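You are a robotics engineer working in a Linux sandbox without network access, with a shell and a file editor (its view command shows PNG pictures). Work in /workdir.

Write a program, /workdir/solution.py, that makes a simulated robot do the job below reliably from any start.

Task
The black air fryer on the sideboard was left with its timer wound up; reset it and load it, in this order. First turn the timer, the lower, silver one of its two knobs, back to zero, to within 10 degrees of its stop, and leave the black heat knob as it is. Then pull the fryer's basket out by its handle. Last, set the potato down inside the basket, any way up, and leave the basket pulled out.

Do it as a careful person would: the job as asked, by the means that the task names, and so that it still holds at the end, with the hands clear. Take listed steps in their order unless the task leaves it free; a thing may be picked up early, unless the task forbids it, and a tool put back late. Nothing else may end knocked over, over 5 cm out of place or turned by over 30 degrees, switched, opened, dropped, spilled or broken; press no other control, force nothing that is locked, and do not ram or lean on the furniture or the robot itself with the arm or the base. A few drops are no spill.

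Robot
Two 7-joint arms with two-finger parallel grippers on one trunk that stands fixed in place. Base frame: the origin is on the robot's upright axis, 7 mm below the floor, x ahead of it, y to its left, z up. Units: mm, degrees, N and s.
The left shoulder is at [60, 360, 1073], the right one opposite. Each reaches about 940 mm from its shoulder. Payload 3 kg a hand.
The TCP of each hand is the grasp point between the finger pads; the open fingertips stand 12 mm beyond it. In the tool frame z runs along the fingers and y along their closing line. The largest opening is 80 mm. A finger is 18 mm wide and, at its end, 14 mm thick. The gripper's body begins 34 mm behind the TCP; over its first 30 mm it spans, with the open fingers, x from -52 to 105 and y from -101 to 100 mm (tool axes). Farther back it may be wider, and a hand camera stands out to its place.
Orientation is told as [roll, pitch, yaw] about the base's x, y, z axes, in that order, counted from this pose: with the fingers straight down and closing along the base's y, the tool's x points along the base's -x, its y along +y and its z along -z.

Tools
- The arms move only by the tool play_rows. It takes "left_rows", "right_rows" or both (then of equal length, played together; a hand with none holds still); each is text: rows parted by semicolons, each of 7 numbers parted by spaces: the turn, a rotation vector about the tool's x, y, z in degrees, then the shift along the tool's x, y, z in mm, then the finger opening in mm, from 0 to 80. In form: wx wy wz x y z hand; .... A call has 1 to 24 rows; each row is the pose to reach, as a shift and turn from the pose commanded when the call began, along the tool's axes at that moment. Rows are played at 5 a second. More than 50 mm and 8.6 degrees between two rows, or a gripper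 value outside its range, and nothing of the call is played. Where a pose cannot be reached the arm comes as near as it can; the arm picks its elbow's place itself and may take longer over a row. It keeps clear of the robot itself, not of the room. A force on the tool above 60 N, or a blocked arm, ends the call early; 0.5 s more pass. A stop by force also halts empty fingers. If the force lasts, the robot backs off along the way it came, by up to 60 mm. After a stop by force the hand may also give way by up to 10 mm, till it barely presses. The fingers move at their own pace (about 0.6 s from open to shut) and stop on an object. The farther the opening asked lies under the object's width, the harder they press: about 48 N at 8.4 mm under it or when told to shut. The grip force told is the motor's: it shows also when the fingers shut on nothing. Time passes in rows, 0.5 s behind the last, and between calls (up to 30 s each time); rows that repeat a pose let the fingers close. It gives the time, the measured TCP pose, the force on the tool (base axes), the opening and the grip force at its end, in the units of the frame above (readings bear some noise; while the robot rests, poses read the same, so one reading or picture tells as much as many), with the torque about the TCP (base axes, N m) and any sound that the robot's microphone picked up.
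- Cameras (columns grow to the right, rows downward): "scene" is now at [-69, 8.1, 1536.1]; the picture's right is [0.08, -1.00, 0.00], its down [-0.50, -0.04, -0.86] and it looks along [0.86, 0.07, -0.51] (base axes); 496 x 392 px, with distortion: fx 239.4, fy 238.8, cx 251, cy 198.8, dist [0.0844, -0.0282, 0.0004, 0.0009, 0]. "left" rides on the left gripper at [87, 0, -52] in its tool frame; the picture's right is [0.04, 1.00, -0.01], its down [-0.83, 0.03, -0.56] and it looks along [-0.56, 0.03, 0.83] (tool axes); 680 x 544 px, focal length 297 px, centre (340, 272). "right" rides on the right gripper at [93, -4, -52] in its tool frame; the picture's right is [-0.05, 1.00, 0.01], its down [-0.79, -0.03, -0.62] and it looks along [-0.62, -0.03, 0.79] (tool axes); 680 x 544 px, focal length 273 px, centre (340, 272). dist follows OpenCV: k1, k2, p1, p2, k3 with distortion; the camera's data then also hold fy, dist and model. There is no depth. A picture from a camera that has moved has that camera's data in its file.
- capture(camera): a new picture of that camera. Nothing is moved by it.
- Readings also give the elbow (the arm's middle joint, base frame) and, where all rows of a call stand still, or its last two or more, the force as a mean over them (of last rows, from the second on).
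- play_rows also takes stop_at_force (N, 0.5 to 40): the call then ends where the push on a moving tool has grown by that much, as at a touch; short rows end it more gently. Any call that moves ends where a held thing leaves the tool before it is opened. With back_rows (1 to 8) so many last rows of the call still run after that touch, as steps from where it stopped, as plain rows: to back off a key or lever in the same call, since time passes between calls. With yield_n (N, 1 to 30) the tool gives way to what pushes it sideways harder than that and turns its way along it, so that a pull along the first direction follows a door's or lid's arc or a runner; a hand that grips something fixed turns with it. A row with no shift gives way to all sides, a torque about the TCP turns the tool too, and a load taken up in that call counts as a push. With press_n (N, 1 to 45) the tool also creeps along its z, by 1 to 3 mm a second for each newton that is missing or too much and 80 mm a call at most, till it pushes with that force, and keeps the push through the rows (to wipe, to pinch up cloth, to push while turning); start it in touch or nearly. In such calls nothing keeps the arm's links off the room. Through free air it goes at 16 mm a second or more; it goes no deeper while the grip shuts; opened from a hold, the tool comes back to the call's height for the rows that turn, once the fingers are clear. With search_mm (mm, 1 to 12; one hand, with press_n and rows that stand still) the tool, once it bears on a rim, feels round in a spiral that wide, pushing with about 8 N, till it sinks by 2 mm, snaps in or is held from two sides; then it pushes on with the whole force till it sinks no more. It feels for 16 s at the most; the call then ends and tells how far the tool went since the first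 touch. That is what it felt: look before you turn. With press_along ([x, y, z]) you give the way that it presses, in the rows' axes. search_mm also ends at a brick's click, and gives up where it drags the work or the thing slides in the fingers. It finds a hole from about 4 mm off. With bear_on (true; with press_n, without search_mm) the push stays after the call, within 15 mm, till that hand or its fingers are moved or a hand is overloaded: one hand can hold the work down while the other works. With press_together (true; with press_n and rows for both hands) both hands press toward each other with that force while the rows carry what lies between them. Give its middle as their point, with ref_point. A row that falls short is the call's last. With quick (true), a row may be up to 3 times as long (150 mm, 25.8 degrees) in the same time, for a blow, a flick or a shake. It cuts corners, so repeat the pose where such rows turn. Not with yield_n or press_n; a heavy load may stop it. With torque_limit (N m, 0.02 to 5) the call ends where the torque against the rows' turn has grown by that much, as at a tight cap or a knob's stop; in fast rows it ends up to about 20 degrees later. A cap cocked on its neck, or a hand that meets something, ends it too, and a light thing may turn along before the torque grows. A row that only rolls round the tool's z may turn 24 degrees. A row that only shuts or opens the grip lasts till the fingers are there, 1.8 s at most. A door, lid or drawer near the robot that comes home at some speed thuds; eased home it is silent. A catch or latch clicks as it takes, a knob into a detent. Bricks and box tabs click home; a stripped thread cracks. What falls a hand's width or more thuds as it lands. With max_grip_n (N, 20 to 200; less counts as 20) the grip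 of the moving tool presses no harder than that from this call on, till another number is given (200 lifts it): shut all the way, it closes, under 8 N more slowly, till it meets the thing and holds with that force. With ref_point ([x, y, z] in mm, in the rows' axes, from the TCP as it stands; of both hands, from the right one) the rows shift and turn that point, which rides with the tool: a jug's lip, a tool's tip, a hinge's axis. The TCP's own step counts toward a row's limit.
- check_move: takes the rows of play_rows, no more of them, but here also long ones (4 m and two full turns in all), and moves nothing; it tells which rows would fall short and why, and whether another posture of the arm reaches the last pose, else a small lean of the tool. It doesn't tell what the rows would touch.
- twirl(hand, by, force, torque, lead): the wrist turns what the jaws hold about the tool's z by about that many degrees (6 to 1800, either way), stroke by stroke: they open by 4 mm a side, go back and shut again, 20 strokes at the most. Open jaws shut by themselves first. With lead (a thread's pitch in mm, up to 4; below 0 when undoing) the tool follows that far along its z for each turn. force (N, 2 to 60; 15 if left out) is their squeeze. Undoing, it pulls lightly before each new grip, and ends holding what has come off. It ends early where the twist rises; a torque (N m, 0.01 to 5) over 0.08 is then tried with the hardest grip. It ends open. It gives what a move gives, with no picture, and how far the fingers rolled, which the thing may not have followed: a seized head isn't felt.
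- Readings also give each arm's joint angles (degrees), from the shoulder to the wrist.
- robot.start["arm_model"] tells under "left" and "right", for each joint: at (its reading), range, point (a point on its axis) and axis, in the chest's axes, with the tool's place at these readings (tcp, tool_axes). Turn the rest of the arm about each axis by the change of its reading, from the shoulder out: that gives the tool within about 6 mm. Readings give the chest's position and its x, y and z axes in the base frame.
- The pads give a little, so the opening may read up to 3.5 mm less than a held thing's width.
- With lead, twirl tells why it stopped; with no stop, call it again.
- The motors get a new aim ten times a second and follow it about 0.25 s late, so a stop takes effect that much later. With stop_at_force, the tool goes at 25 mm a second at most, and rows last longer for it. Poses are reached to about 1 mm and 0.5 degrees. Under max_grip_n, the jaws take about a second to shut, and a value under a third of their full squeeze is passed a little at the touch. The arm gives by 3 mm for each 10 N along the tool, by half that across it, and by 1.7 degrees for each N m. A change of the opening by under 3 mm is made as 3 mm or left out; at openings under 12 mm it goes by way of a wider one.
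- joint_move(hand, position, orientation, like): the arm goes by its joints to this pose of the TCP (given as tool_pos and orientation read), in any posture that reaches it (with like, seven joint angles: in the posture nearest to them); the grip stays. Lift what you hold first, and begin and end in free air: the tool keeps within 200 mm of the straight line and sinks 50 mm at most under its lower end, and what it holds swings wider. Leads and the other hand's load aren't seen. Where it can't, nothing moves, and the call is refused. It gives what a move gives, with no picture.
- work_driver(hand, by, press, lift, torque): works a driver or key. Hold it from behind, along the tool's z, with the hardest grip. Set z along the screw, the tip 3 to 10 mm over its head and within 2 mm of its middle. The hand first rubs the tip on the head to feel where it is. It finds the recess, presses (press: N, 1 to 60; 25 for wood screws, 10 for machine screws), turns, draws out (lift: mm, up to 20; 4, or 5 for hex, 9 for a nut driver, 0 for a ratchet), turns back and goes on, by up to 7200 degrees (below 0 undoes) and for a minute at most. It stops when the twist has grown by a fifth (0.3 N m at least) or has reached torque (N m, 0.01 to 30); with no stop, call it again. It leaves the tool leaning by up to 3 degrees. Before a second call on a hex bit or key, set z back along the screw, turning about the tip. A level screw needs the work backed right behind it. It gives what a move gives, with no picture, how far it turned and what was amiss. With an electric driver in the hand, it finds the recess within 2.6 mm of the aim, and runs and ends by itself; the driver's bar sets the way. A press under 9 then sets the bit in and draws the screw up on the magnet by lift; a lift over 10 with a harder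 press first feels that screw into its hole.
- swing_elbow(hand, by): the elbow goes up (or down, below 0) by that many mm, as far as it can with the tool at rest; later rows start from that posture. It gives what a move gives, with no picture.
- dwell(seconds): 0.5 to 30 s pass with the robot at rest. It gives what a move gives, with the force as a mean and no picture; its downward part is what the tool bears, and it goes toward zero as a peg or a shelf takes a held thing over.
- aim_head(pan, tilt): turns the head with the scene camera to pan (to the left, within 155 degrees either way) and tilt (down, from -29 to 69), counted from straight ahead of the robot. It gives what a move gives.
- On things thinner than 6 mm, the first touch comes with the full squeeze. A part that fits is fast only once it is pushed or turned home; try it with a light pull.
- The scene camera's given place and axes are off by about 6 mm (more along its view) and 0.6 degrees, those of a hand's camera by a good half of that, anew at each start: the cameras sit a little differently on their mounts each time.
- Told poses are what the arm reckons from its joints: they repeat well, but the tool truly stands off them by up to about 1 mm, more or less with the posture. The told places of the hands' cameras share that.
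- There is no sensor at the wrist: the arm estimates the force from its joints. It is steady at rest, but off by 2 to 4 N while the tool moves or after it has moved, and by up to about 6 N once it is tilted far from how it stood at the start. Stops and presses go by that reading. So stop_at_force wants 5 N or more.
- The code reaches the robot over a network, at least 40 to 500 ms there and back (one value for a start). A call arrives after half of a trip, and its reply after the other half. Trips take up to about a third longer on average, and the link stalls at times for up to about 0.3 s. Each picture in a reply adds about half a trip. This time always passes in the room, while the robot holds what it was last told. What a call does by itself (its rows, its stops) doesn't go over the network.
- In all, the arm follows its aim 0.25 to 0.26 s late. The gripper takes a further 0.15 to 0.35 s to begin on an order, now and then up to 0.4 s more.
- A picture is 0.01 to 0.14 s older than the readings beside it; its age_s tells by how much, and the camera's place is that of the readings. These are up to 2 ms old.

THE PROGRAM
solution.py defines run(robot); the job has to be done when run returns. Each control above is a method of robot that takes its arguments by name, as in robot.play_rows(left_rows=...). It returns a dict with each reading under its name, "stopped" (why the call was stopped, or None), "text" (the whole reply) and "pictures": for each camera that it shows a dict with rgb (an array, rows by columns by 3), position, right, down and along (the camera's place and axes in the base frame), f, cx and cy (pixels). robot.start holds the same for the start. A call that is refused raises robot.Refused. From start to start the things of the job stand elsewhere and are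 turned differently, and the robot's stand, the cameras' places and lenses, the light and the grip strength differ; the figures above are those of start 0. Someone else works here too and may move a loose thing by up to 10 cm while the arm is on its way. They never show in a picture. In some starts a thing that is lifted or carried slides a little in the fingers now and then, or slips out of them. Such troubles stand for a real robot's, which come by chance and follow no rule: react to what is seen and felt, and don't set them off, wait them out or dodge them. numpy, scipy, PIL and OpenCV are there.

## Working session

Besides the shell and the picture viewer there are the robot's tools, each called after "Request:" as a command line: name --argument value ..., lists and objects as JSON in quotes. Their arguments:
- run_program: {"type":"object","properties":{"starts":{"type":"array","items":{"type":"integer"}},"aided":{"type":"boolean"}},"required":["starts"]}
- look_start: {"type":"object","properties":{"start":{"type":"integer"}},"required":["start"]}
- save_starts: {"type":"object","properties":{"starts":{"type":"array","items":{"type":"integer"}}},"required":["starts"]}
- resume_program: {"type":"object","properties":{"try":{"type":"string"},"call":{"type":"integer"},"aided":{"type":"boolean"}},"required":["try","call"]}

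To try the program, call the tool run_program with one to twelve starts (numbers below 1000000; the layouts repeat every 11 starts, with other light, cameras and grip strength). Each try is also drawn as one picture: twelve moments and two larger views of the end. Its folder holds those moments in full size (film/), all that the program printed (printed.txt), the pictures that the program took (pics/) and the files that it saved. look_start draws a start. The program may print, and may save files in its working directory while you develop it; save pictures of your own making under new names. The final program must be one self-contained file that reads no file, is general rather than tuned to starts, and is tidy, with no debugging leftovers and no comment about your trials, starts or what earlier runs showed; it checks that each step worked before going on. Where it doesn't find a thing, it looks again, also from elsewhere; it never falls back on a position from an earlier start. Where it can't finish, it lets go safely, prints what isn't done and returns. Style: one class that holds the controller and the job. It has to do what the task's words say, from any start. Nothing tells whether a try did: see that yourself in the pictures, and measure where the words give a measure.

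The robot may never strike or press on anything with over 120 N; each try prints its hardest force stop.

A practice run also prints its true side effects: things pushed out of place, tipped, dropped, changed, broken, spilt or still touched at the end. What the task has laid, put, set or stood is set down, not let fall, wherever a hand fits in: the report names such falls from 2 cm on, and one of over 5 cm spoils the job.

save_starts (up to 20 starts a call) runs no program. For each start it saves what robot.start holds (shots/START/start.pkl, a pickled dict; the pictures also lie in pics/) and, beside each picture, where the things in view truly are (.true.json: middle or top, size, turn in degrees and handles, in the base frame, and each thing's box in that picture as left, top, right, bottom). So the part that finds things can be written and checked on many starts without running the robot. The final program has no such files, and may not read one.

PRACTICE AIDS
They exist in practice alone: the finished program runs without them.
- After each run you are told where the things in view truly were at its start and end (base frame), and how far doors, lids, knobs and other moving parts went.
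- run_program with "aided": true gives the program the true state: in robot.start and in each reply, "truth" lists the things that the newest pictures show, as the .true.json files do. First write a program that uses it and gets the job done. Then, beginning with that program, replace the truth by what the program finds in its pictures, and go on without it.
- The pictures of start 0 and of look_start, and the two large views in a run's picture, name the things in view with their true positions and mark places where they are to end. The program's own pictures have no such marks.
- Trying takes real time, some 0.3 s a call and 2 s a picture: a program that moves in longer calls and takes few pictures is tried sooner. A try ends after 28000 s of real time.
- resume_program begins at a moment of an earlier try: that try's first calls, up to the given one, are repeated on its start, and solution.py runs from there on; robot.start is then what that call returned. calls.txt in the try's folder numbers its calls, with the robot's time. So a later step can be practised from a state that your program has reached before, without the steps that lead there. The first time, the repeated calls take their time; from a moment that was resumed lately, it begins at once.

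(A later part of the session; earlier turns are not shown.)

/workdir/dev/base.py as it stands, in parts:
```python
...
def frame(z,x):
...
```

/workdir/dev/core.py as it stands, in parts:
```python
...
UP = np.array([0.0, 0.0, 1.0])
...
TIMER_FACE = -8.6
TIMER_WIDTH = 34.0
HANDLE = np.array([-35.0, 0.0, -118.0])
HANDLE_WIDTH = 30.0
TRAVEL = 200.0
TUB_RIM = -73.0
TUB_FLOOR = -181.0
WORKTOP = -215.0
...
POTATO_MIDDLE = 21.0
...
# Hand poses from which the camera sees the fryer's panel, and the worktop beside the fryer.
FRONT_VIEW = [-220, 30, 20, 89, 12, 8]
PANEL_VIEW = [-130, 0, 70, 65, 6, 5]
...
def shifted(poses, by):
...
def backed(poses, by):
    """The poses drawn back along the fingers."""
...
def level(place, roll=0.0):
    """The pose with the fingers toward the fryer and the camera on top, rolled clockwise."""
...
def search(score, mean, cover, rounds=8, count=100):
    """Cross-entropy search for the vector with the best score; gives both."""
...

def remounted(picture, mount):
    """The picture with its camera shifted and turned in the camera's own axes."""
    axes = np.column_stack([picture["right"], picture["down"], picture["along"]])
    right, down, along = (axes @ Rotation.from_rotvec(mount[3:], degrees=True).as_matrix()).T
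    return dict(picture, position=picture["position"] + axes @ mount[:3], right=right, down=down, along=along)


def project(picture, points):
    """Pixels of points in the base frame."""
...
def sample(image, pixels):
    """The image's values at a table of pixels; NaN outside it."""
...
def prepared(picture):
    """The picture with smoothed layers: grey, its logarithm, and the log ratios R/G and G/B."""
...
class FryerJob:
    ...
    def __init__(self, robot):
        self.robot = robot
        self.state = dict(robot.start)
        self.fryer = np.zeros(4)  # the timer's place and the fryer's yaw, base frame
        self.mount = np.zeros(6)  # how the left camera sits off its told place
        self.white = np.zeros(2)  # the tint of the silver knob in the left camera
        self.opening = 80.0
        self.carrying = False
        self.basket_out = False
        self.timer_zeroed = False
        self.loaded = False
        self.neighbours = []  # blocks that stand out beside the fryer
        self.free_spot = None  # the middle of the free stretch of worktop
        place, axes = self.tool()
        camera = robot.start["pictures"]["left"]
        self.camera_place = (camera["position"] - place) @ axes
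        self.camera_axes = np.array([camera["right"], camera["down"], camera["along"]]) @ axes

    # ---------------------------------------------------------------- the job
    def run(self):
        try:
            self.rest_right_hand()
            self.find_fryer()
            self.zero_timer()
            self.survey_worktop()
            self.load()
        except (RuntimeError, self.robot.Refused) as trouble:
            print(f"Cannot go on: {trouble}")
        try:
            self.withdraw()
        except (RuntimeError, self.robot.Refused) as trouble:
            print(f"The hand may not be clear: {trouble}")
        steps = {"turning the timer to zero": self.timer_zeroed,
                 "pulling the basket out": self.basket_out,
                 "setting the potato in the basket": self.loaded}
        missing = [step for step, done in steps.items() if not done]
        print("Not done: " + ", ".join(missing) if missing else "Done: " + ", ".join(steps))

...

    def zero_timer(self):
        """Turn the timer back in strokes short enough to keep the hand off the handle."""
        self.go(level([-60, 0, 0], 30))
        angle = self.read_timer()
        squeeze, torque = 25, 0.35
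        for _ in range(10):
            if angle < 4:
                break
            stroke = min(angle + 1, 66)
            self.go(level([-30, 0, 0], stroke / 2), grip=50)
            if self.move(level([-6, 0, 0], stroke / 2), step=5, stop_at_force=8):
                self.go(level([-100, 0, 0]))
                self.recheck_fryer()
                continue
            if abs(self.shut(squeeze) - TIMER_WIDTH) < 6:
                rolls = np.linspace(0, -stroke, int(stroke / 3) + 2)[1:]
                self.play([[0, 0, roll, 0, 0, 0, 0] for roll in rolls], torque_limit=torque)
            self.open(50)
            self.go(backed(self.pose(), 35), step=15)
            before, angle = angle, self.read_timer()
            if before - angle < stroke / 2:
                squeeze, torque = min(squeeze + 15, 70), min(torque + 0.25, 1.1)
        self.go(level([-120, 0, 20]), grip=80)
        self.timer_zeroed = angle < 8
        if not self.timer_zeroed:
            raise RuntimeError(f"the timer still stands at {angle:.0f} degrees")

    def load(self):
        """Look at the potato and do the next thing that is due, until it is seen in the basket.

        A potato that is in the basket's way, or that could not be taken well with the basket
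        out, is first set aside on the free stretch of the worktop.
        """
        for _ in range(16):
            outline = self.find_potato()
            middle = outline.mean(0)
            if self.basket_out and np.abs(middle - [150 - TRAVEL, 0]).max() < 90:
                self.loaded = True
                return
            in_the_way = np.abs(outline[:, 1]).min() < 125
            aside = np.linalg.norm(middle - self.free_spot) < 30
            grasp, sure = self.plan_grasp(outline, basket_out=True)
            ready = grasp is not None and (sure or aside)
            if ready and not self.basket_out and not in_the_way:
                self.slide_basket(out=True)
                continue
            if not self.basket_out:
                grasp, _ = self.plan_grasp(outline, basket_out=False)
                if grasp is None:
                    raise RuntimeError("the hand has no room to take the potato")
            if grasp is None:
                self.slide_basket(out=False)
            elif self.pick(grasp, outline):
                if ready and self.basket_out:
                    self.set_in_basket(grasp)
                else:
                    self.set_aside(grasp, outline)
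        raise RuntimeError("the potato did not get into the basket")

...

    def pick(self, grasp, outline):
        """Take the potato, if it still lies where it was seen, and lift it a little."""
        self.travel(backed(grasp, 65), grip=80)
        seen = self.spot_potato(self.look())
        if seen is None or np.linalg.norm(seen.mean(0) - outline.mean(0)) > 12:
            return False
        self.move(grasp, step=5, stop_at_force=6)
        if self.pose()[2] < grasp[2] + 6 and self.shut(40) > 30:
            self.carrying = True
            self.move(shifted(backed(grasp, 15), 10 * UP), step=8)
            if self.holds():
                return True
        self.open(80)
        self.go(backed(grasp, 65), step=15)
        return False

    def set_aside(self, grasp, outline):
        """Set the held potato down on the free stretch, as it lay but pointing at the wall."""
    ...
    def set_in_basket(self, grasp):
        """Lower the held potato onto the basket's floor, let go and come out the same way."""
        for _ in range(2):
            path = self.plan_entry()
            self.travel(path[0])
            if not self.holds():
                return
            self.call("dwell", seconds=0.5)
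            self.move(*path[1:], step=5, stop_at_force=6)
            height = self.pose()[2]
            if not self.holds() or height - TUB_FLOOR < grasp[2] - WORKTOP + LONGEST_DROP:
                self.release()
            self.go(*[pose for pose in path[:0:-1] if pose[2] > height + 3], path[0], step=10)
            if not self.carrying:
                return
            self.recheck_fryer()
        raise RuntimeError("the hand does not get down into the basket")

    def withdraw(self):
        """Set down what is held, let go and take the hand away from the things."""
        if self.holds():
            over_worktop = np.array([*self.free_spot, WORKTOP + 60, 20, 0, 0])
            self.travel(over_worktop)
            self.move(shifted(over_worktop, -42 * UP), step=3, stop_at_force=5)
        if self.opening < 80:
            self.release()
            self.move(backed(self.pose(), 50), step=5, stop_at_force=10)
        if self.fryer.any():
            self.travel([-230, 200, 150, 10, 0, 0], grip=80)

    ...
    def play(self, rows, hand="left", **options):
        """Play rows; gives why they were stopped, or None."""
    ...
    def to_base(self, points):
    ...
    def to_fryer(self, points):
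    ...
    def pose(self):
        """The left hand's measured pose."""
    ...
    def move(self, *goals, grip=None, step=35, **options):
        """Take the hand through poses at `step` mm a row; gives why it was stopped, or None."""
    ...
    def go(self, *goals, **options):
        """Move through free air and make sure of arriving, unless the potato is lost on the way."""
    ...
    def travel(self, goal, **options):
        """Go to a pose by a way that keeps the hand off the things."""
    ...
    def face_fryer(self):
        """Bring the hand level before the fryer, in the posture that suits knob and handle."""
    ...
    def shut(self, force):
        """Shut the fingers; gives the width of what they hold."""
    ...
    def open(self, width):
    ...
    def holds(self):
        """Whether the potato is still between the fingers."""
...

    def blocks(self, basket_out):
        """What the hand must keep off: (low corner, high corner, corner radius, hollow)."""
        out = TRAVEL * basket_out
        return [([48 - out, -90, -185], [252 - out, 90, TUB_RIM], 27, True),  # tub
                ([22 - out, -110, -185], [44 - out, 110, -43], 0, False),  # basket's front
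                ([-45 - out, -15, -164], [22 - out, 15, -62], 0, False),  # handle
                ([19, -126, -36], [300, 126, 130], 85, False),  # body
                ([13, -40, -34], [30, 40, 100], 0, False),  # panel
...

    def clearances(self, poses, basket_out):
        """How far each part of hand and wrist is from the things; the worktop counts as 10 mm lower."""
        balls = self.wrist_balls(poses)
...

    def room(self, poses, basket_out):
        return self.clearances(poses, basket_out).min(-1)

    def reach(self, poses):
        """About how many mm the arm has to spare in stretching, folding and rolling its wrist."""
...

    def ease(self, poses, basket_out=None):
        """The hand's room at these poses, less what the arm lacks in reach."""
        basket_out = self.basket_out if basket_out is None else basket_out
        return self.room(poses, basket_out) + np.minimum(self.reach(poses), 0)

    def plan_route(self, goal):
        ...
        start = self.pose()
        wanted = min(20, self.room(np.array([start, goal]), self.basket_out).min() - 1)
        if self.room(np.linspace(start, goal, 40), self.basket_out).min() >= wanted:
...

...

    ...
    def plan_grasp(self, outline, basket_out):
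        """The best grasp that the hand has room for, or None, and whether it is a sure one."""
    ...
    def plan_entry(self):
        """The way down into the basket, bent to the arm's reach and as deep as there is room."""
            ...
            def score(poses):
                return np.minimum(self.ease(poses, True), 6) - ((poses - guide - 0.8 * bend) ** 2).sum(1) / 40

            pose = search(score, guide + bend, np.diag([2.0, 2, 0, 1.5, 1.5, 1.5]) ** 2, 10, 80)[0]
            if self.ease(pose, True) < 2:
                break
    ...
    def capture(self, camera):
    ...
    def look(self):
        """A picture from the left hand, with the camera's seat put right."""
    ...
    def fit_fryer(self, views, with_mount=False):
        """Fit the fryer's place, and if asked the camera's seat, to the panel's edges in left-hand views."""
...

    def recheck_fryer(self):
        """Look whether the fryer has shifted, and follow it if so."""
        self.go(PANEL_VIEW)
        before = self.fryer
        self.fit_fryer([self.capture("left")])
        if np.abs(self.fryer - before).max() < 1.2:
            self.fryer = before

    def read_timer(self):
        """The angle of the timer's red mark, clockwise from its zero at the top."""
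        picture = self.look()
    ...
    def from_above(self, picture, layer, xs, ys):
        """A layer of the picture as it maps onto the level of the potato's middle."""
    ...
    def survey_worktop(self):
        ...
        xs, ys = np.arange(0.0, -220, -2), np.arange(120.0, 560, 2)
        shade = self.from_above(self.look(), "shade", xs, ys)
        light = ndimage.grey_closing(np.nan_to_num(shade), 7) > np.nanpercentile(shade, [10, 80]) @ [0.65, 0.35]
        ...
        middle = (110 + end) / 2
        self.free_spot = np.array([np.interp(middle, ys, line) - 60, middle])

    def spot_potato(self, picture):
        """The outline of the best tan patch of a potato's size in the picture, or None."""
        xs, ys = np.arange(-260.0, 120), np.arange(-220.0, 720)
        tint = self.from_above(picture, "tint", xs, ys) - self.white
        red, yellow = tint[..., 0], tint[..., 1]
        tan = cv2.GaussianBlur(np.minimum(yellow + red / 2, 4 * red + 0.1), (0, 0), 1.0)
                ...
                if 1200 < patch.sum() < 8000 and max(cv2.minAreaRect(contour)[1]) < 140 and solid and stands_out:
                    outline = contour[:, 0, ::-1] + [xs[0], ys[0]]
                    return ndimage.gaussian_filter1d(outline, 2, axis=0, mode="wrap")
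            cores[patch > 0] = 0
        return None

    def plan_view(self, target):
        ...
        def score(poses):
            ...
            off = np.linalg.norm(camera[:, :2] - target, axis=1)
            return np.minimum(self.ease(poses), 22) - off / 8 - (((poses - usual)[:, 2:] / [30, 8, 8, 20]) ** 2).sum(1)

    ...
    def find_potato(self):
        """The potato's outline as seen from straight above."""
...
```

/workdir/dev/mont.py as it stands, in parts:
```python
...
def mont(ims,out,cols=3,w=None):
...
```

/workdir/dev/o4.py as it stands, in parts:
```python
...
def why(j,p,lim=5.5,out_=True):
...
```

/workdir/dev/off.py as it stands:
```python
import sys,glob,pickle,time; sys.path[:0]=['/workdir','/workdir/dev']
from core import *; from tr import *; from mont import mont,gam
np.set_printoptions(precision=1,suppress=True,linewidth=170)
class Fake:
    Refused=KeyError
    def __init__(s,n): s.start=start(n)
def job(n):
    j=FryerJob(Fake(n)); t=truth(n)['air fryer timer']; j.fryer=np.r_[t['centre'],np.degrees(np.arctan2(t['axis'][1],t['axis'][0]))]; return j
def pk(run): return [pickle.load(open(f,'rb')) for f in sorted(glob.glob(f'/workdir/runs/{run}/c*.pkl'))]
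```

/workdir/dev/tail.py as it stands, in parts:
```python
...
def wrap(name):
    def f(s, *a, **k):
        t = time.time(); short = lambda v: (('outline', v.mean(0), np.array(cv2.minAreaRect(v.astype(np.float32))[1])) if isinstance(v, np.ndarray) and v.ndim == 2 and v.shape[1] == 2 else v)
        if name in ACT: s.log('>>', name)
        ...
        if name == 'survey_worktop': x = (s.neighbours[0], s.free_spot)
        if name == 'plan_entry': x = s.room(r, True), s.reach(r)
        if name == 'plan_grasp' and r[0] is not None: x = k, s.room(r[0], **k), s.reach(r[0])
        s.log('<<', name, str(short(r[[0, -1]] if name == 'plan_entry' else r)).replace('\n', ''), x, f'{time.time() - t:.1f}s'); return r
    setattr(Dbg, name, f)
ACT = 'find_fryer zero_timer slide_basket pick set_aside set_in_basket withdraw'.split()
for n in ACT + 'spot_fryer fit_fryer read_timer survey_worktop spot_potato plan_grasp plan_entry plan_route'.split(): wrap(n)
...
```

View /workdir/m.png

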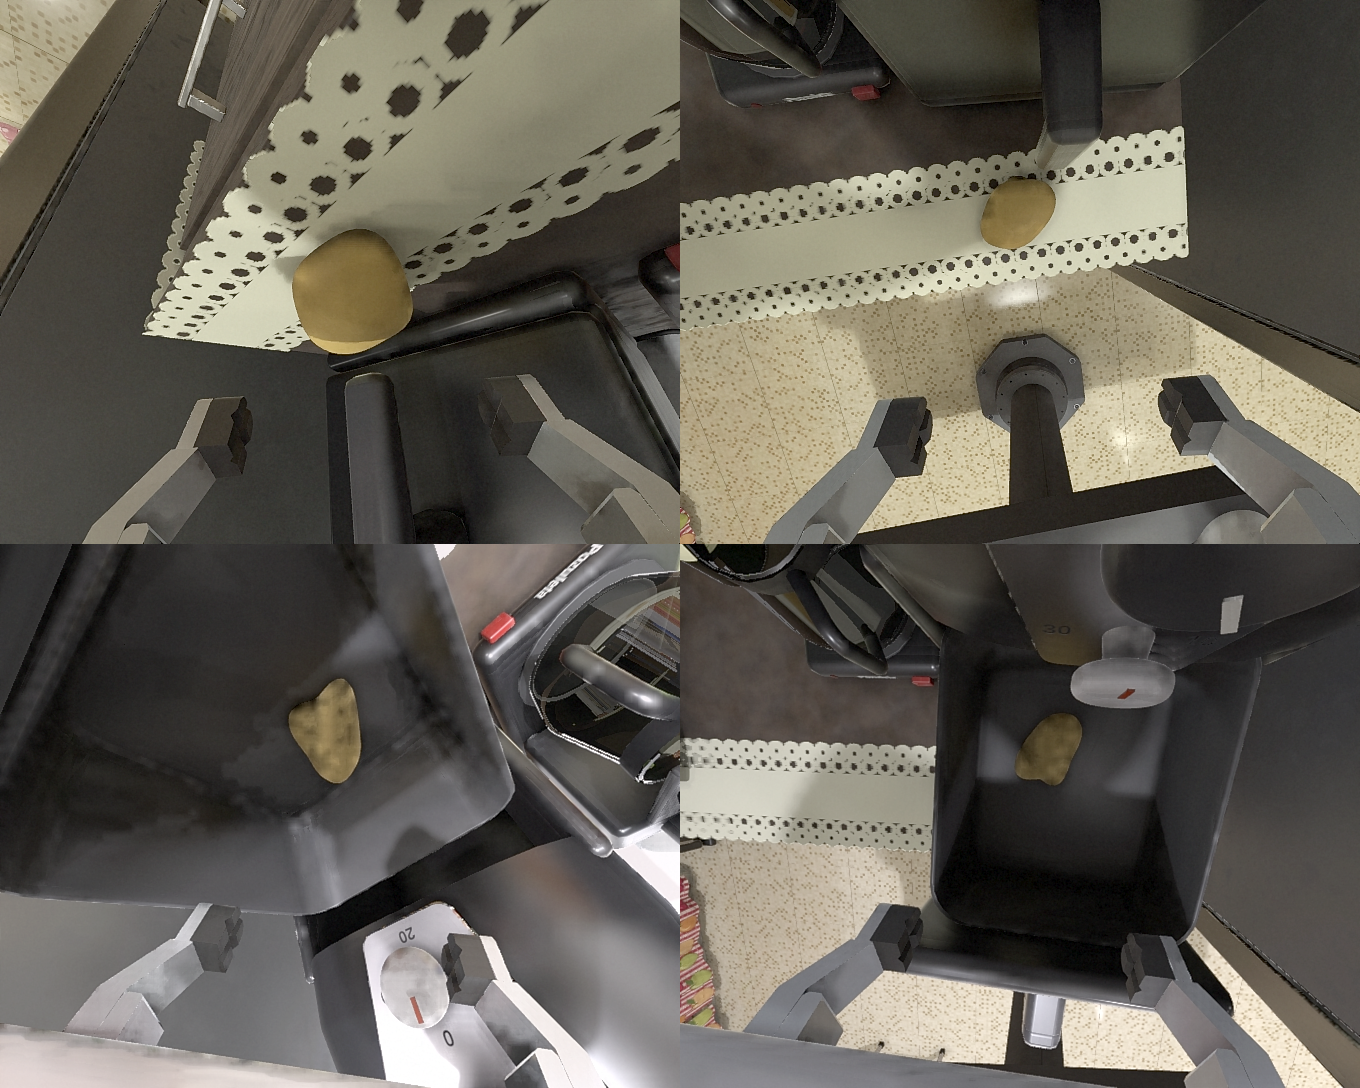

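```bash
cd /workdir && cat > dev/t3.py <<'E'
from off import *
j=job(14); p=pk('015_start14')[13]; j.fryer,j.mount,j.white=p['fryer'],p['mount'],p['white']
pic=remounted(prepared(p['pic']),j.mount); print(j.to_fryer(pic['position']),j.white)
xs, ys = np.arange(-260.0, 120), np.arange(-220.0, 720)
tint = j.from_above(pic, "tint", xs, ys) - j.white
red, yellow = tint[..., 0], tint[..., 1]
tan = np.nan_to_num(cv2.GaussianBlur(np.minimum(yellow + red / 2, 4 * red + 0.1), (0, 0), 1.0))
pic['f32']=pic['rgb'].astype(np.float32)
rgb=np.nan_to_num(j.from_above(pic,'f32',xs,ys))
print(tan[182,254],tan[358,267]); print((100*tan[130:260:8,190:300:8]).astype(int))
mont([gam(rgb)[::-1,::-1][:,400:],np.clip(tan*255,0,255).astype(np.uint8)[::-1,::-1][:,400:]],'/workdir/m.png',2)
E
python3 dev/t3.py
```

```text
[-177.3  128.7 -134.8] [0. 0.]
0.71478033 0.24853213
[[26  9 17 10 10 11 11 10 18 11 17 12 22 21]
 [10 10  9  9  9 10 10 11 11 20 23 22 28 23]
 [ 9  9 10 10 10 10 11 10 43 67 65 67 69 63]
 [10  9  9 10 10 11 12 67 65 65 64 70 72 67]
 [ 9  9 10 10  9 17 68 70 68 69 72 74 72 67]
 [ 8  8  9  9 28 69 70 71 71 72 72 74 74 30]
 [ 8 10  9 42 67 67 69 69 71 71 72 73 71 20]
 [16  9 49 66 66 67 70 74 72 73 72 71 25 19]
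 [ 9 39 64 64 64 68 72 73 72 72 72 64 17 18]
 [30 62 65 65 66 72 71 72 73 72 69 19 14 14]
 [61 61 66 65 67 71 72 72 71 71 50 14 14 14]
 [65 65 65 65 66 72 71 70 68 64 14 13 12 13]
 [62 64 66 63 66 68 70 68 64 17 12 10 12 12]
 [60 68 63 65 66 66 67 63 20  6 10  9  7  6]
 [64 70 67 66 65 64 60 17  6  5 11  3  0  2]
 [64 63 67 69 56 41 12 11  8  8  9  7  7  8]
 [62 59 48 39 16  7 15 15  9 10 13 18 18 20]]
```

View /workdir/m.png

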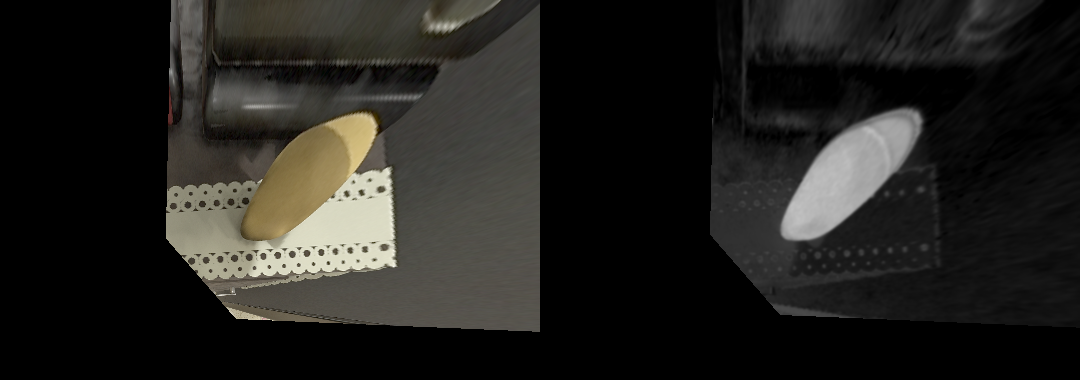

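```bash
cd /workdir && cat > dev/t4.py <<'E'
from o4 import *
import core
for n in (0,11,22,33,6,17,28,39,4,15,26,37):
    j=job(n); j.basket_out=True; j.carrying=True
    p=j.plan_entry(); print(n,j.fryer,p[-1],'reach',round(float(j.reach(p[-1])),1),why(j,p[-1],4) if n in (0,22) else '')
j=job(22); j.basket_out=True; j.carrying=True
for spin in (-44,0,45,90,136,180,226):
  best=None
  for lx in (15,30,45):
    def score(P): return -P[:,2]-20*np.maximum(2-j.ease(P,True),0)
    p,s=search(score,[-20,0,-130,lx,0,spin],np.diag([15.,15,10,8,8,8])**2,30,200)
    if best is None or s>best[1]: best=p,s
  p,s=best; print(spin,p,round(s,1),j.ease(p,True).round(1))
E
python3 dev/t4.py
```

```text
0 [ 866.   -90.  1082.    -9.2] [ -33.2   -1.4 -136.7   29.8   -2.   141.5] reach 0.0 ['tub 3.2 h[ 16  98 -51] w[-15  88 -71]', 'tub 3.3 h[110 -13 -69] w[-149   58 -125]', 'tub 3.6 h[ -12 -100  -35] w[ -97  -86 -130]', 'tub 3.7 h[  11  -96 -110] w[-148  -67  -73]', 'front ball4 3.3', 'front 3.3 h[   4 -101 -124] w[-153  -74  -59]', 'handle ball7 3.2']
11 [ 866.   -90.  1082.    -9.2] [ -33.2   -1.4 -136.7   29.8   -2.   141.5] reach 0.0 
22 [ 866.   -90.  1082.    -9.2] [ -33.2   -1.4 -136.7   29.8   -2.   141.5] reach 0.0 ['tub 3.2 h[ 16  98 -51] w[-15  88 -71]', 'tub 3.3 h[110 -13 -69] w[-149   58 -125]', 'tub 3.6 h[ -12 -100  -35] w[ -97  -86 -130]', 'tub 3.7 h[  11  -96 -110] w[-148  -67  -73]', 'front ball4 3.3', 'front 3.3 h[   4 -101 -124] w[-153  -74  -59]', 'handle ball7 3.2']
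33 [ 866.   -90.  1082.    -9.2] [ -33.2   -1.4 -136.7   29.8   -2.   141.5] reach 0.0 
6 [ 833.   -68.  1083.     0.6] [ -41.2   -0.6 -162.    15.6    0.7  136.7] reach -0.2 
17 [ 833.   -68.  1083.     0.6] [ -41.2   -0.6 -162.    15.6    0.7  136.7] reach -0.2 
28 [ 833.   -68.  1083.     0.6] [ -41.2   -0.6 -162.    15.6    0.7  136.7] reach -0.2 
39 [ 833.   -68.  1083.     0.6] [ -41.2   -0.6 -162.    15.6    0.7  136.7] reach -0.2 
4 [ 810.  -124.  1072.    -1.7] [ -43.2   -2.2 -162.    17.2   -2.2  136.2] reach 0.0 
15 [ 810.  -124.  1072.    -1.7] [ -43.2   -2.2 -162.    17.2   -2.2  136.2] reach 0.0 
26 [ 810.  -124.  1072.    -1.7] [ -43.2   -2.2 -162.    17.2   -2.2  136.2] reach 0.0 
37 [ 810.  -124.  1072.    -1.7] [ -43.2   -2.2 -162.    17.2   -2.2  136.2] reach 0.0 
-44 [ -32.3   -1.2 -136.8   29.8   -2.7  -37. ] 136.8 2.0
0 [ -60.2  -26.8 -132.6   21.5  -13.4   29.2] 132.6 2.0
45 [ -45.   -18.9 -138.7   23.9  -11.6   34.8] 138.7 2.0
90 [ -81.6   39.9 -165.1   11.6  -11.7   80.9] -20.3 -7.3
136 [ -35.3   -0.8 -140.6   28.7   -2.2  141. ] 140.6 2.0
180 [ -31.     7.1 -129.5   31.5    2.7  139. ] 129.5 2.1
226 [ -16.1    0.  -113.8   36.9   -3.   226.2] 46.1 -1.4
```

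```bash
cd /workdir && cp dev/core.py dev/core_v1.py && cat > dev/p1.py <<'E'
import re
s=open('dev/core.py').read()
def rep(a,b,n=1):
    global s
    assert s.count(a)>=1,a
    if n==1: assert s.count(a)==1,(a,s.count(a))
    s=s.replace(a,b)
def method(name,new):
    global s
    m=re.search(r'    def '+name+r'\(.*?(?=\n    (def |@|# -----)|\n\ndef )',s,re.S)
    s=s[:m.start()]+new.strip('\n')+'\n'+s[m.end():]
E
cat > dev/p2.py <<'E'
exec(open('dev/p1.py').read())
rep('''TRAVEL = 200.0
''','''TRAVEL = 200.0
BASKET_SIDE = 110.0
''')
rep("FRONT_VIEW = [-220, 30, 20, 89, 12, 8]","FRONT_VIEW = [-220, 30, 20, 86, 12, 8]")
rep('''def remounted(''','''def patch_of_plane(origin, axes, xs, ys):
    """A table of points: the origin plus so much of each of two axes."""
    return origin + np.stack(np.meshgrid(xs, ys, indexing="ij"), -1) @ axes


def over(ground, xs, ys):
    """A table of points as high as the middle of a potato that lies on this ground."""
    return patch_of_plane((ground + POTATO_MIDDLE) * UP, np.eye(3)[:2], xs, ys)


def remounted(''')
rep('''        self.basket_out = False
        self.timer_zeroed''','''        self.pulled = 0.0  # how far the basket stands out
        self.timer_zeroed''')
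rep('''        camera = robot.start["pictures"]["left"]
        self.camera_place = (camera["position"] - place) @ axes
        self.camera_axes = np.array([camera["right"], camera["down"], camera["along"]]) @ axes
''','''        self.camera_place = (robot.start["pictures"]["left"]["position"] - place) @ axes

    @property
    def basket_out(self):
        return self.pulled > TRAVEL - 3
''')
method('zero_timer','''
    def zero_timer(self):
        """Turn the timer back in strokes short enough to keep the hand off the handle."""
        squeeze, torque = 25, 0.35
        for _ in range(4):
            self.go(level([-60, 0, 0], 30))
            angle = self.read_timer(self.look())
            while angle > 4:
                stroke = min(angle + 1, 66)
                self.turn_timer(stroke, squeeze, torque)
                before, angle = angle, self.read_timer(self.look())
                if before - angle < stroke / 2:
                    squeeze, torque = squeeze + 15, torque + 0.25
                    break
            self.go(level([-120, 0, 20]), grip=80)
            self.timer_zeroed = self.read_timer(self.recheck_fryer()) < TIMER_SLACK
            if self.timer_zeroed:
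                return
        raise RuntimeError("the timer does not go back to zero")

    def turn_timer(self, stroke, squeeze, torque):
        self.go(level([-30, 0, 0], stroke / 2), grip=50)
        blocked = self.move(level([-6, 0, 0], stroke / 2), step=5, stop_at_force=8)
        if not blocked and abs(self.shut(squeeze) - TIMER_WIDTH) < 6:
            rolls = np.linspace(0, -stroke, int(stroke / 3) + 2)[1:]
            self.play([[0, 0, roll, 0, 0, 0, 0] for roll in rolls], torque_limit=torque)
        self.open(50)
        self.go(backed(self.pose(), 35), step=15)
''')
rep('''TIMER_WIDTH = 34.0
''','''TIMER_WIDTH = 34.0
TIMER_SLACK = 8.0  # degrees
''')
method('load','''
    def load(self):
        """Look at the potato and do the next thing that is due, until it is seen in the basket.

        A potato that is in the basket's way, or that could not be taken well with the basket
        out, is first set aside on the free stretch of the worktop.
        """
        for _ in range(16):
            outline = self.find_potato()
            grasp, sure = self.plan_grasp(outline, TRAVEL)
            ready = grasp is not None and (sure or np.linalg.norm(outline.mean(0) - self.free_spot) < 30)
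            if not self.basket_out:
                if ready and np.abs(outline[:, 1]).min() > BASKET_SIDE + 15:
                    self.slide_basket(TRAVEL)
                    continue
                grasp, ready = self.plan_grasp(outline, self.pulled)[0], False
            if grasp is None:
                if self.pulled < 50:
                    raise RuntimeError("the hand has no room to take the potato")
                self.slide_basket(20)
            elif not self.pick(grasp, outline):
                continue
            elif not ready:
                self.set_aside(grasp, outline)
            else:
                self.set_in_basket(grasp)
                self.inspect()
                if self.loaded:
                    return
        raise RuntimeError("the potato did not get into the basket")
''')
method('slide_basket','''
    def slide_basket(self, goal):
        """Slide the basket until it stands `goal` mm out, unless the potato has come into its way.

        The first stretch is short, to see that the basket moves and not the whole fryer.
        """
        way = np.sign(goal - self.pulled)
        self.travel([-220, 120, 70, 20, 0, 0])
        self.face_fryer()
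        picture = self.recheck_fryer()
        for longest in (20, TRAVEL, 20, 20):
            potato = self.spot_on_worktop(picture)
            if way > 0 and potato is not None and np.abs(potato[:, 1]).min() < BASKET_SIDE + 5:
                return
            before, stretch = self.pulled, min(abs(goal - self.pulled), longest)
            handle = self.draw_handle(way, stretch)
            picture = self.recheck_fryer()
            self.pulled = min(HANDLE[0] - self.to_fryer(handle)[0], TRAVEL)
            if way * (goal - self.pulled) < 3:
                return
            if way * (self.pulled - before) < stretch / 2:
                break
        raise RuntimeError(f"the basket sticks {self.pulled:.0f} mm out")

    def draw_handle(self, way, stretch):
        """Grip the handle, pull (way 1) or push (way -1) it and let go; gives its place, base frame."""
        handle = HANDLE - [self.pulled, 0, 0]
        self.go(level([handle[0] - 65, 0, 45]), level(handle - [65, 0, 0]), level(handle - [35, 0, 0]), grip=60)
        self.move(level(handle), step=5, stop_at_force=8)
        start = self.pose()
        if start[0] < handle[0] - 3 or abs(self.shut(80) - HANDLE_WIDTH) > 6:
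            raise RuntimeError("the fingers did not find the basket's handle")
        self.move(shifted(start, [-way * min(stretch, 20), 0, 0]), step=4, stop_at_force=40)
        for _ in range(4):
            rest = stretch - way * (start - self.pose())[0]
            if rest > 1.5:
                self.move(shifted(self.pose(), [-way * (rest + 4), 0, 0]), step=3, stop_at_force=8)
        self.pulled += (start - self.pose())[0]
        if self.state["left_gripper_width"] < HANDLE_WIDTH - 6:
            raise RuntimeError("the fingers slid off the basket's handle")
        self.open(60)
        clear = backed(self.pose(), 45)
        self.go(clear, shifted(clear, 160 * UP), grip=80)
        return self.to_base(HANDLE - [self.pulled, 0, 0])
''')
method('pick','''
    def pick(self, grasp, outline):
        """Take the potato, if it still lies where it was seen, and lift it a little."""
        self.travel(backed(grasp, 65), grip=80)
        if not self.still_there(outline):
            return False
        self.move(grasp, step=5, stop_at_force=6)
        if self.pose()[2] < grasp[2] + 6 and self.shut(40) > 30:
            self.carrying = True
            self.move(shifted(backed(grasp, 15), 10 * UP), step=8)
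            if self.holds():
                return True
        self.open(80)
        self.go(backed(grasp, 65), step=15)
        return False
''')
rep('''        for _ in range(2):
            path = self.plan_entry()''','''        for touch in (6, 11):
            path = self.plan_entry()''')
rep("self.move(*path[1:], step=5, stop_at_force=6)","self.move(*path[1:], step=5, stop_at_force=touch)")
rep('''    def withdraw(self):''','''    def inspect(self):
        """Look whether the potato lies in the basket and the timer is still at zero."""
        self.travel(PANEL_VIEW, grip=80)
        picture = self.recheck_fryer()
        self.timer_zeroed = self.read_timer(picture) < TIMER_SLACK
        potato = self.spot_potato(picture, over(TUB_FLOOR, np.arange(30.0, 270) - self.pulled, np.arange(-110.0, 110)))
        self.loaded = potato is not None

    def withdraw(self):''')
rep('''    def blocks(self, basket_out):
        """What the hand must keep off: (low corner, high corner, corner radius, hollow)."""
        out = TRAVEL * basket_out
''','''    def blocks(self, out):
        """What the hand must keep off, with the basket so far out: (low corner, high corner, corner radius, hollow)."""
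''')
rep("([22 - out, -110, -185], [44 - out, 110, -43], 0, False)","([22 - out, -BASKET_SIDE, -185], [44 - out, BASKET_SIDE, -43], 0, False)")
i=s.index('    def clearances'); head,s=s[:i],s[i:]
rep('''    def ease(self, poses, basket_out=None):
        """The hand's room at these poses, less what the arm lacks in reach."""
        basket_out = self.basket_out if basket_out is None else basket_out
''','''    def ease(self, poses, pulled=None):
        """The hand's room at these poses, less what the arm lacks in reach."""
''')
rep('''    def room(self, poses, basket_out):
        return self.clearances(poses, basket_out).min(-1)''','''    def room(self, poses, pulled=None):
        return self.clearances(poses, self.pulled if pulled is None else pulled).min(-1)''')
rep(", self.basket_out)",")",0)
rep("basket_out","pulled",0)
rep("self.ease(poses, True)","self.ease(poses)")
rep("self.ease(pose, True) < 2","self.ease(pose) < 1")
method('recheck_fryer','''
    def recheck_fryer(self):
        """Look whether the fryer has shifted, and follow it if so; gives the picture."""
        self.go(PANEL_VIEW)
        before, view = self.fryer, self.capture("left")
        self.fit_fryer([view])
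        if np.abs(self.fryer - before).max() < 1.2:
            self.fryer = before
        return remounted(view, self.mount)
''')
method('read_timer','''
    def read_timer(self, picture):
        """The angle of the timer's red mark, clockwise from its zero at the top; NaN if it is not seen."""
        angles = np.arange(-45.0, 315.0)
        ways = np.column_stack([0 * angles, -np.sin(np.radians(angles)), np.cos(np.radians(angles))])
        face = ways[:, None] * np.linspace(7, 13, 7)[:, None] + [TIMER_FACE, 0, 0]
        tint = np.nan_to_num(self.seen_at(picture, "tint", face))
        self.white = np.median(tint, axis=(0, 1))
        red = ndimage.gaussian_filter1d(tint[..., 0].mean(1) - self.white[0], 5, mode="wrap")
        return angles[red.argmax()] if red.max() > 0.05 else np.nan
''')
method('from_above','''
    def seen_at(self, picture, layer, points):
        """What a layer of the picture shows at a table of places."""
        return sample(picture[layer], project(picture, self.to_base(points)))
''')
rep('self.from_above(self.look(), "shade", xs, ys)','self.seen_at(self.look(), "shade", over(WORKTOP, xs, ys))')
rep("np.interp(middle, ys, line) - 60","np.interp(middle, ys, line) - 45")
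rep('''    def spot_potato(self, picture):
        """The outline of the best tan patch of a potato's size in the picture, or None."""
        xs, ys = np.arange(-260.0, 120), np.arange(-220.0, 720)
        tint = self.from_above(picture, "tint", xs, ys) - self.white
''','''    def spot_potato(self, picture, points):
        """The outline of the best tan patch of a potato's size on a table of places 1 mm apart, or None."""
        tint = self.seen_at(picture, "tint", points) - self.white
''')
rep('''                    outline = contour[:, 0, ::-1] + [xs[0], ys[0]]
                    return ndimage.gaussian_filter1d(outline, 2, axis=0, mode="wrap")
            cores[patch > 0] = 0
        return None
''','''                    return ndimage.gaussian_filter1d(points[contour[:, 0, 1], contour[:, 0, 0]], 2, axis=0, mode="wrap")
            cores[patch > 0] = 0
        return None

    def spot_on_worktop(self, picture):
        outline = self.spot_potato(picture, over(WORKTOP, np.arange(-260.0, 70), np.arange(-220.0, 720)))
        return None if outline is None else outline[:, :2]

    def still_there(self, outline):
        """Whether the camera sees the potato in line with the middle of this outline."""
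        picture = self.look()
        middle = np.append(outline.mean(0), WORKTOP + POTATO_MIDDLE)
        across = np.linalg.svd([self.to_fryer(picture["position"]) - middle])[2][1:]
        steps = np.arange(-80.0, 81)
        seen = self.spot_potato(picture, patch_of_plane(middle, across, steps, steps))
        return seen is not None and np.linalg.norm(seen.mean(0) - middle) < 11
''')
rep("self.spot_potato(self.look())","self.spot_on_worktop(self.look())",0)
s=head+s
open('dev/core.py','w').write(s)
t=open('dev/tail.py').read()
t=t.replace("np.array(cv2.minAreaRect(v.astype(np.float32))[1])) if isinstance(v, np.ndarray) and v.ndim == 2 and v.shape[1] == 2","np.array(cv2.minAreaRect(v[:, :2].astype(np.float32))[1])) if isinstance(v, np.ndarray) and v.ndim == 2 and v.shape[1] == 3")
t=t.replace("s.room(r, True)","s.room(r)").replace("x = k, s.room(r[0], **k), s.reach(r[0])","x = int(a[1]), int(s.room(r[0], a[1])), int(s.reach(r[0]))\n        if name == 'slide_basket': x = s.pulled").replace("set_in_basket withdraw","set_in_basket inspect withdraw")
t=t.replace("x = s.room(r), s.reach(r)","x = round(float(s.room(r).min()), 1), round(float(s.reach(r).min()), 1)")
open('dev/tail.py','w').write(t)
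E
python3 dev/p2.py && grep -n "basket_out" dev/core.py; cat > dev/t5.py <<'E'
from off import *
import os
# timer reading from the panel view, and pre-grasp check
for r in sorted(os.listdir('runs')):
    if not ('011'<=r[:3]<='015'): continue
    j=job(int(r.split('start')[1])); out=[]
    for k,p in enumerate(pk(r)[:22]):
        if p['pic']['rgb'].shape[0]!=544 or not p['mount'].any(): continue
        j.fryer,j.mount,j.white,j.state=p['fryer'],p['mount'],p['white'],p['st']
        pic=remounted(prepared(p['pic']),j.mount)
        if np.abs(j.pose()-PANEL_VIEW).max()<5:
            w=j.white; a=j.read_timer(pic); 
            angles = np.radians(np.arange(-45.0, 315.0)); ways = np.column_stack([0 * angles, -np.sin(angles), np.cos(angles)]); face = ways[:, None] * np.linspace(7, 13, 7)[:, None] + [TIMER_FACE, 0, 0]
            red=ndimage.gaussian_filter1d(j.seen_at(pic,'tint',face)[...,0].mean(1)-j.white[0],5,mode='wrap')
            out.append(f'c{k+1} timer {a} peak {red.max():.2f} second {red[90:].max():.2f} white {(100*w)} {(100*j.white)}')
        elif j.pose()[2]<-110:
            g=backed(j.pose(),-65); out.append(f'c{k+1} there {j.still_there.__func__(type("X",(),dict(look=lambda s:pic,to_fryer=j.to_fryer,spot_potato=lambda s,a,b:(lambda o:(print("   ",None if o is None else o.mean(0)-[*g[:2],-194]),o)[1])(j.spot_potato(a,b))))(),g[None,:2])}')
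    print(r,out)
E
python3 dev/t5.py
```

```text
169:    def basket_out(self):
188:                 "pulling the basket out": self.basket_out,
267:            if not self.basket_out:
    None
    None
    None
    None
011_start16 ['c11 timer -2.0 peak 0.46 second 0.01 white [10.3 -0.3] [10.6  1.2]', 'c12 timer 5.0 peak 0.48 second 0.01 white [10.3 -0.3] [10.4 -0.1]', 'c16 there False', 'c17 there False', 'c18 there False', 'c19 there False', 'c20 timer 49.0 peak 0.27 second 0.27 white [10.3 -0.3] [10.4  0.2]']
012_start14 []
    [-0.1  1.4 -0. ]
    [-1.3  0.7  0.3]
    [-0.8 -0.   0.4]
013_start16 ['c13 there True', 'c14 there True', 'c16 timer 0.0 peak 0.45 second 0.02 white [10.4 -0.3] [10.9  1.7]', 'c17 timer 5.0 peak 0.49 second 0.01 white [10.4 -0.3] [10.3 -0.3]', 'c18 timer 4.0 peak 0.50 second 0.01 white [10.4 -0.3] [10.2 -0.4]', 'c20 there True']
013_start20 []
    [ 1.3  1.6 -1.1]
013_start22 ['c13 timer -1.0 peak 0.37 second 0.01 white [ 1.8 -3.6] [ 2.6 -2. ]', 'c14 timer 1.0 peak 0.40 second 0.01 white [ 1.8 -3.6] [ 1.7 -3.4]', 'c15 timer -1.0 peak 0.39 second 0.00 white [ 1.8 -3.6] [ 1.9 -3.3]', 'c17 there True', 'c18 timer 2.0 peak 0.37 second 0.01 white [ 1.8 -3.6] [ 1.9 -2.6]', 'c19 timer -1.0 peak 0.39 second 0.01 white [ 1.8 -3.6] [ 1.8 -2.7]']
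014_start13 []
014_start25 []
    [-0.5 -3.  -1.8]
    [-0.9 -3.2 -2.3]
015_start12 ['c13 there True', 'c14 there True', 'c16 timer -2.0 peak 0.32 second 0.01 white [0.4 1.5] [1.2 2.1]', 'c17 timer 0.0 peak 0.35 second 0.01 white [0.4 1.5] [0.5 1.2]']
    [-0.9  1.  -3. ]
    [-1.   0.8 -3.1]
    [-1.4  0.5 -3.1]
    [-1.4  0.5 -3.1]
    [-1.1  0.8 -3.1]
015_start14 ['c14 there True', 'c15 there True', 'c18 there True', 'c19 there True', 'c22 there True']
    [-3.9 -2.5 -1.3]
015_start20 ['c13 timer 1.0 peak 0.28 second 0.01 white [-0.3  5.8] [0.3 6.9]', 'c14 timer 1.0 peak 0.29 second 0.01 white [-0.3  5.8] [-0.5  5.7]', 'c15 timer 2.0 peak 0.29 second 0.01 white [-0.3  5.8] [-0.6  5.7]', 'c17 there True']
    [ 0.1  4.1 -2.3]
015_start22 ['c13 timer 1.0 peak 0.37 second 0.01 white [ 1.8 -3.5] [ 2.5 -2. ]', 'c14 timer 2.0 peak 0.43 second 0.01 white [ 1.8 -3.5] [ 1.7 -3.6]', 'c15 timer 1.0 peak 0.43 second 0.01 white [ 1.8 -3.5] [ 1.8 -3.5]', 'c17 there True']
```

```bash
cd /workdir && cat > dev/t6.py <<'E'
from off import *
import os
def read2(self,picture):
    steps = np.arange(-15.0, 15.1, 0.25)
    face = patch_of_plane([TIMER_FACE, 0, 0], np.eye(3)[1:], steps, steps)
    inside = np.linalg.norm(face[..., 1:], axis=2) < 15
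    tint = np.nan_to_num(self.seen_at(picture, "tint", face))[inside]
    white = np.median(tint, axis=0)
    red = tint[:, 0] - white[0]
    if red.max()<0.12: return np.nan
    mark = face[inside][red > red.max() / 2, 1:]
    way = np.linalg.eigh(np.cov(mark.T))[1][:, 1]
    y, z = way * np.sign(way @ mark.mean(0))
    return np.degrees(np.arctan2(-y, z))
for r in sorted(os.listdir('runs')):
    if not ('011'<=r[:3]<='015'): continue
    j=job(int(r.split('start')[1])); out=[]
    for k,p in enumerate(pk(r)[:22]):
        if p['pic']['rgb'].shape[0]!=544 or not p['mount'].any(): continue
        j.fryer,j.mount,j.white,j.state=p['fryer'],p['mount'],p['white'],p['st']
        pic=remounted(prepared(p['pic']),j.mount)
        far=np.abs(j.pose()-PANEL_VIEW).max()<5
        if far or j.pose()[3]>85: out.append(f"{'F' if far else 'n'} {j.read_timer(pic):.0f}/{read2(j,pic):.1f}")
    print(r,out)
E
python3 dev/t6.py
```

```text
011_start16 ['n 116/114.2', 'n 48/48.6', 'n -3/-0.2', 'F -2/-0.6', 'F 5/0.0', 'F 49/-0.3']
012_start14 []
013_start16 ['n 115/114.1', 'n 46/46.9', 'n -3/0.0', 'F 0/0.4', 'F 5/-0.2', 'F 4/-0.3']
013_start20 []
013_start22 ['n 116/115.1', 'n 49/49.5', 'n -2/-0.1', 'F -1/-0.4', 'F 1/0.2', 'F -1/-0.1', 'F 2/0.1', 'F -1/-0.1']
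014_start13 []
014_start25 []
015_start12 ['n 118/114.8', 'n 47/47.8', 'n -3/-0.2', 'F -2/0.4', 'F 0/1.7']
015_start14 ['n 114/114.5', 'n 110/111.3', 'n 43/45.0', 'n 0/0.6']
015_start20 ['n 114/114.2', 'n 46/47.4', 'n -4/-0.0', 'F 1/0.1', 'F 1/0.5', 'F 2/0.5']
015_start22 ['n 114/114.8', 'n 45/47.6', 'n -3/1.0', 'F 1/1.1', 'F 2/1.0', 'F 1/1.1']
```

```bash
cd /workdir && cat > dev/p2.py <<'E'
exec(open('dev/p1.py').read())
method('read_timer','''
    def read_timer(self, picture):
        """The way that the timer's red line points, clockwise from its zero at the top; NaN if it is not seen."""
        steps = np.arange(-15.0, 15.1, 0.25)
        face = patch_of_plane([TIMER_FACE, 0, 0], np.eye(3)[1:], steps, steps)
        inside = np.linalg.norm(face[..., 1:], axis=2) < 15
        tint = np.nan_to_num(self.seen_at(picture, "tint", face))[inside]
        self.white = np.median(tint, axis=0)
        red = tint[:, 0] - self.white[0]
        line = face[inside][red > max(red.max() / 2, 0.08), 1:]
        if len(line) < 40:
            return np.nan
        way = np.linalg.eigh(np.cov(line.T))[1][:, 1]
        y, z = way * np.sign(way @ line.mean(0))
        return np.degrees(np.arctan2(-y, z))
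''')
open('dev/core.py','w').write(s)
E
python3 dev/p2.py; cat dev/core.py dev/tail.py > solution.py; python3 -m pyflakes dev/core.py 2>/dev/null; python3 -c "import solution"
```

```text
(no output)
```

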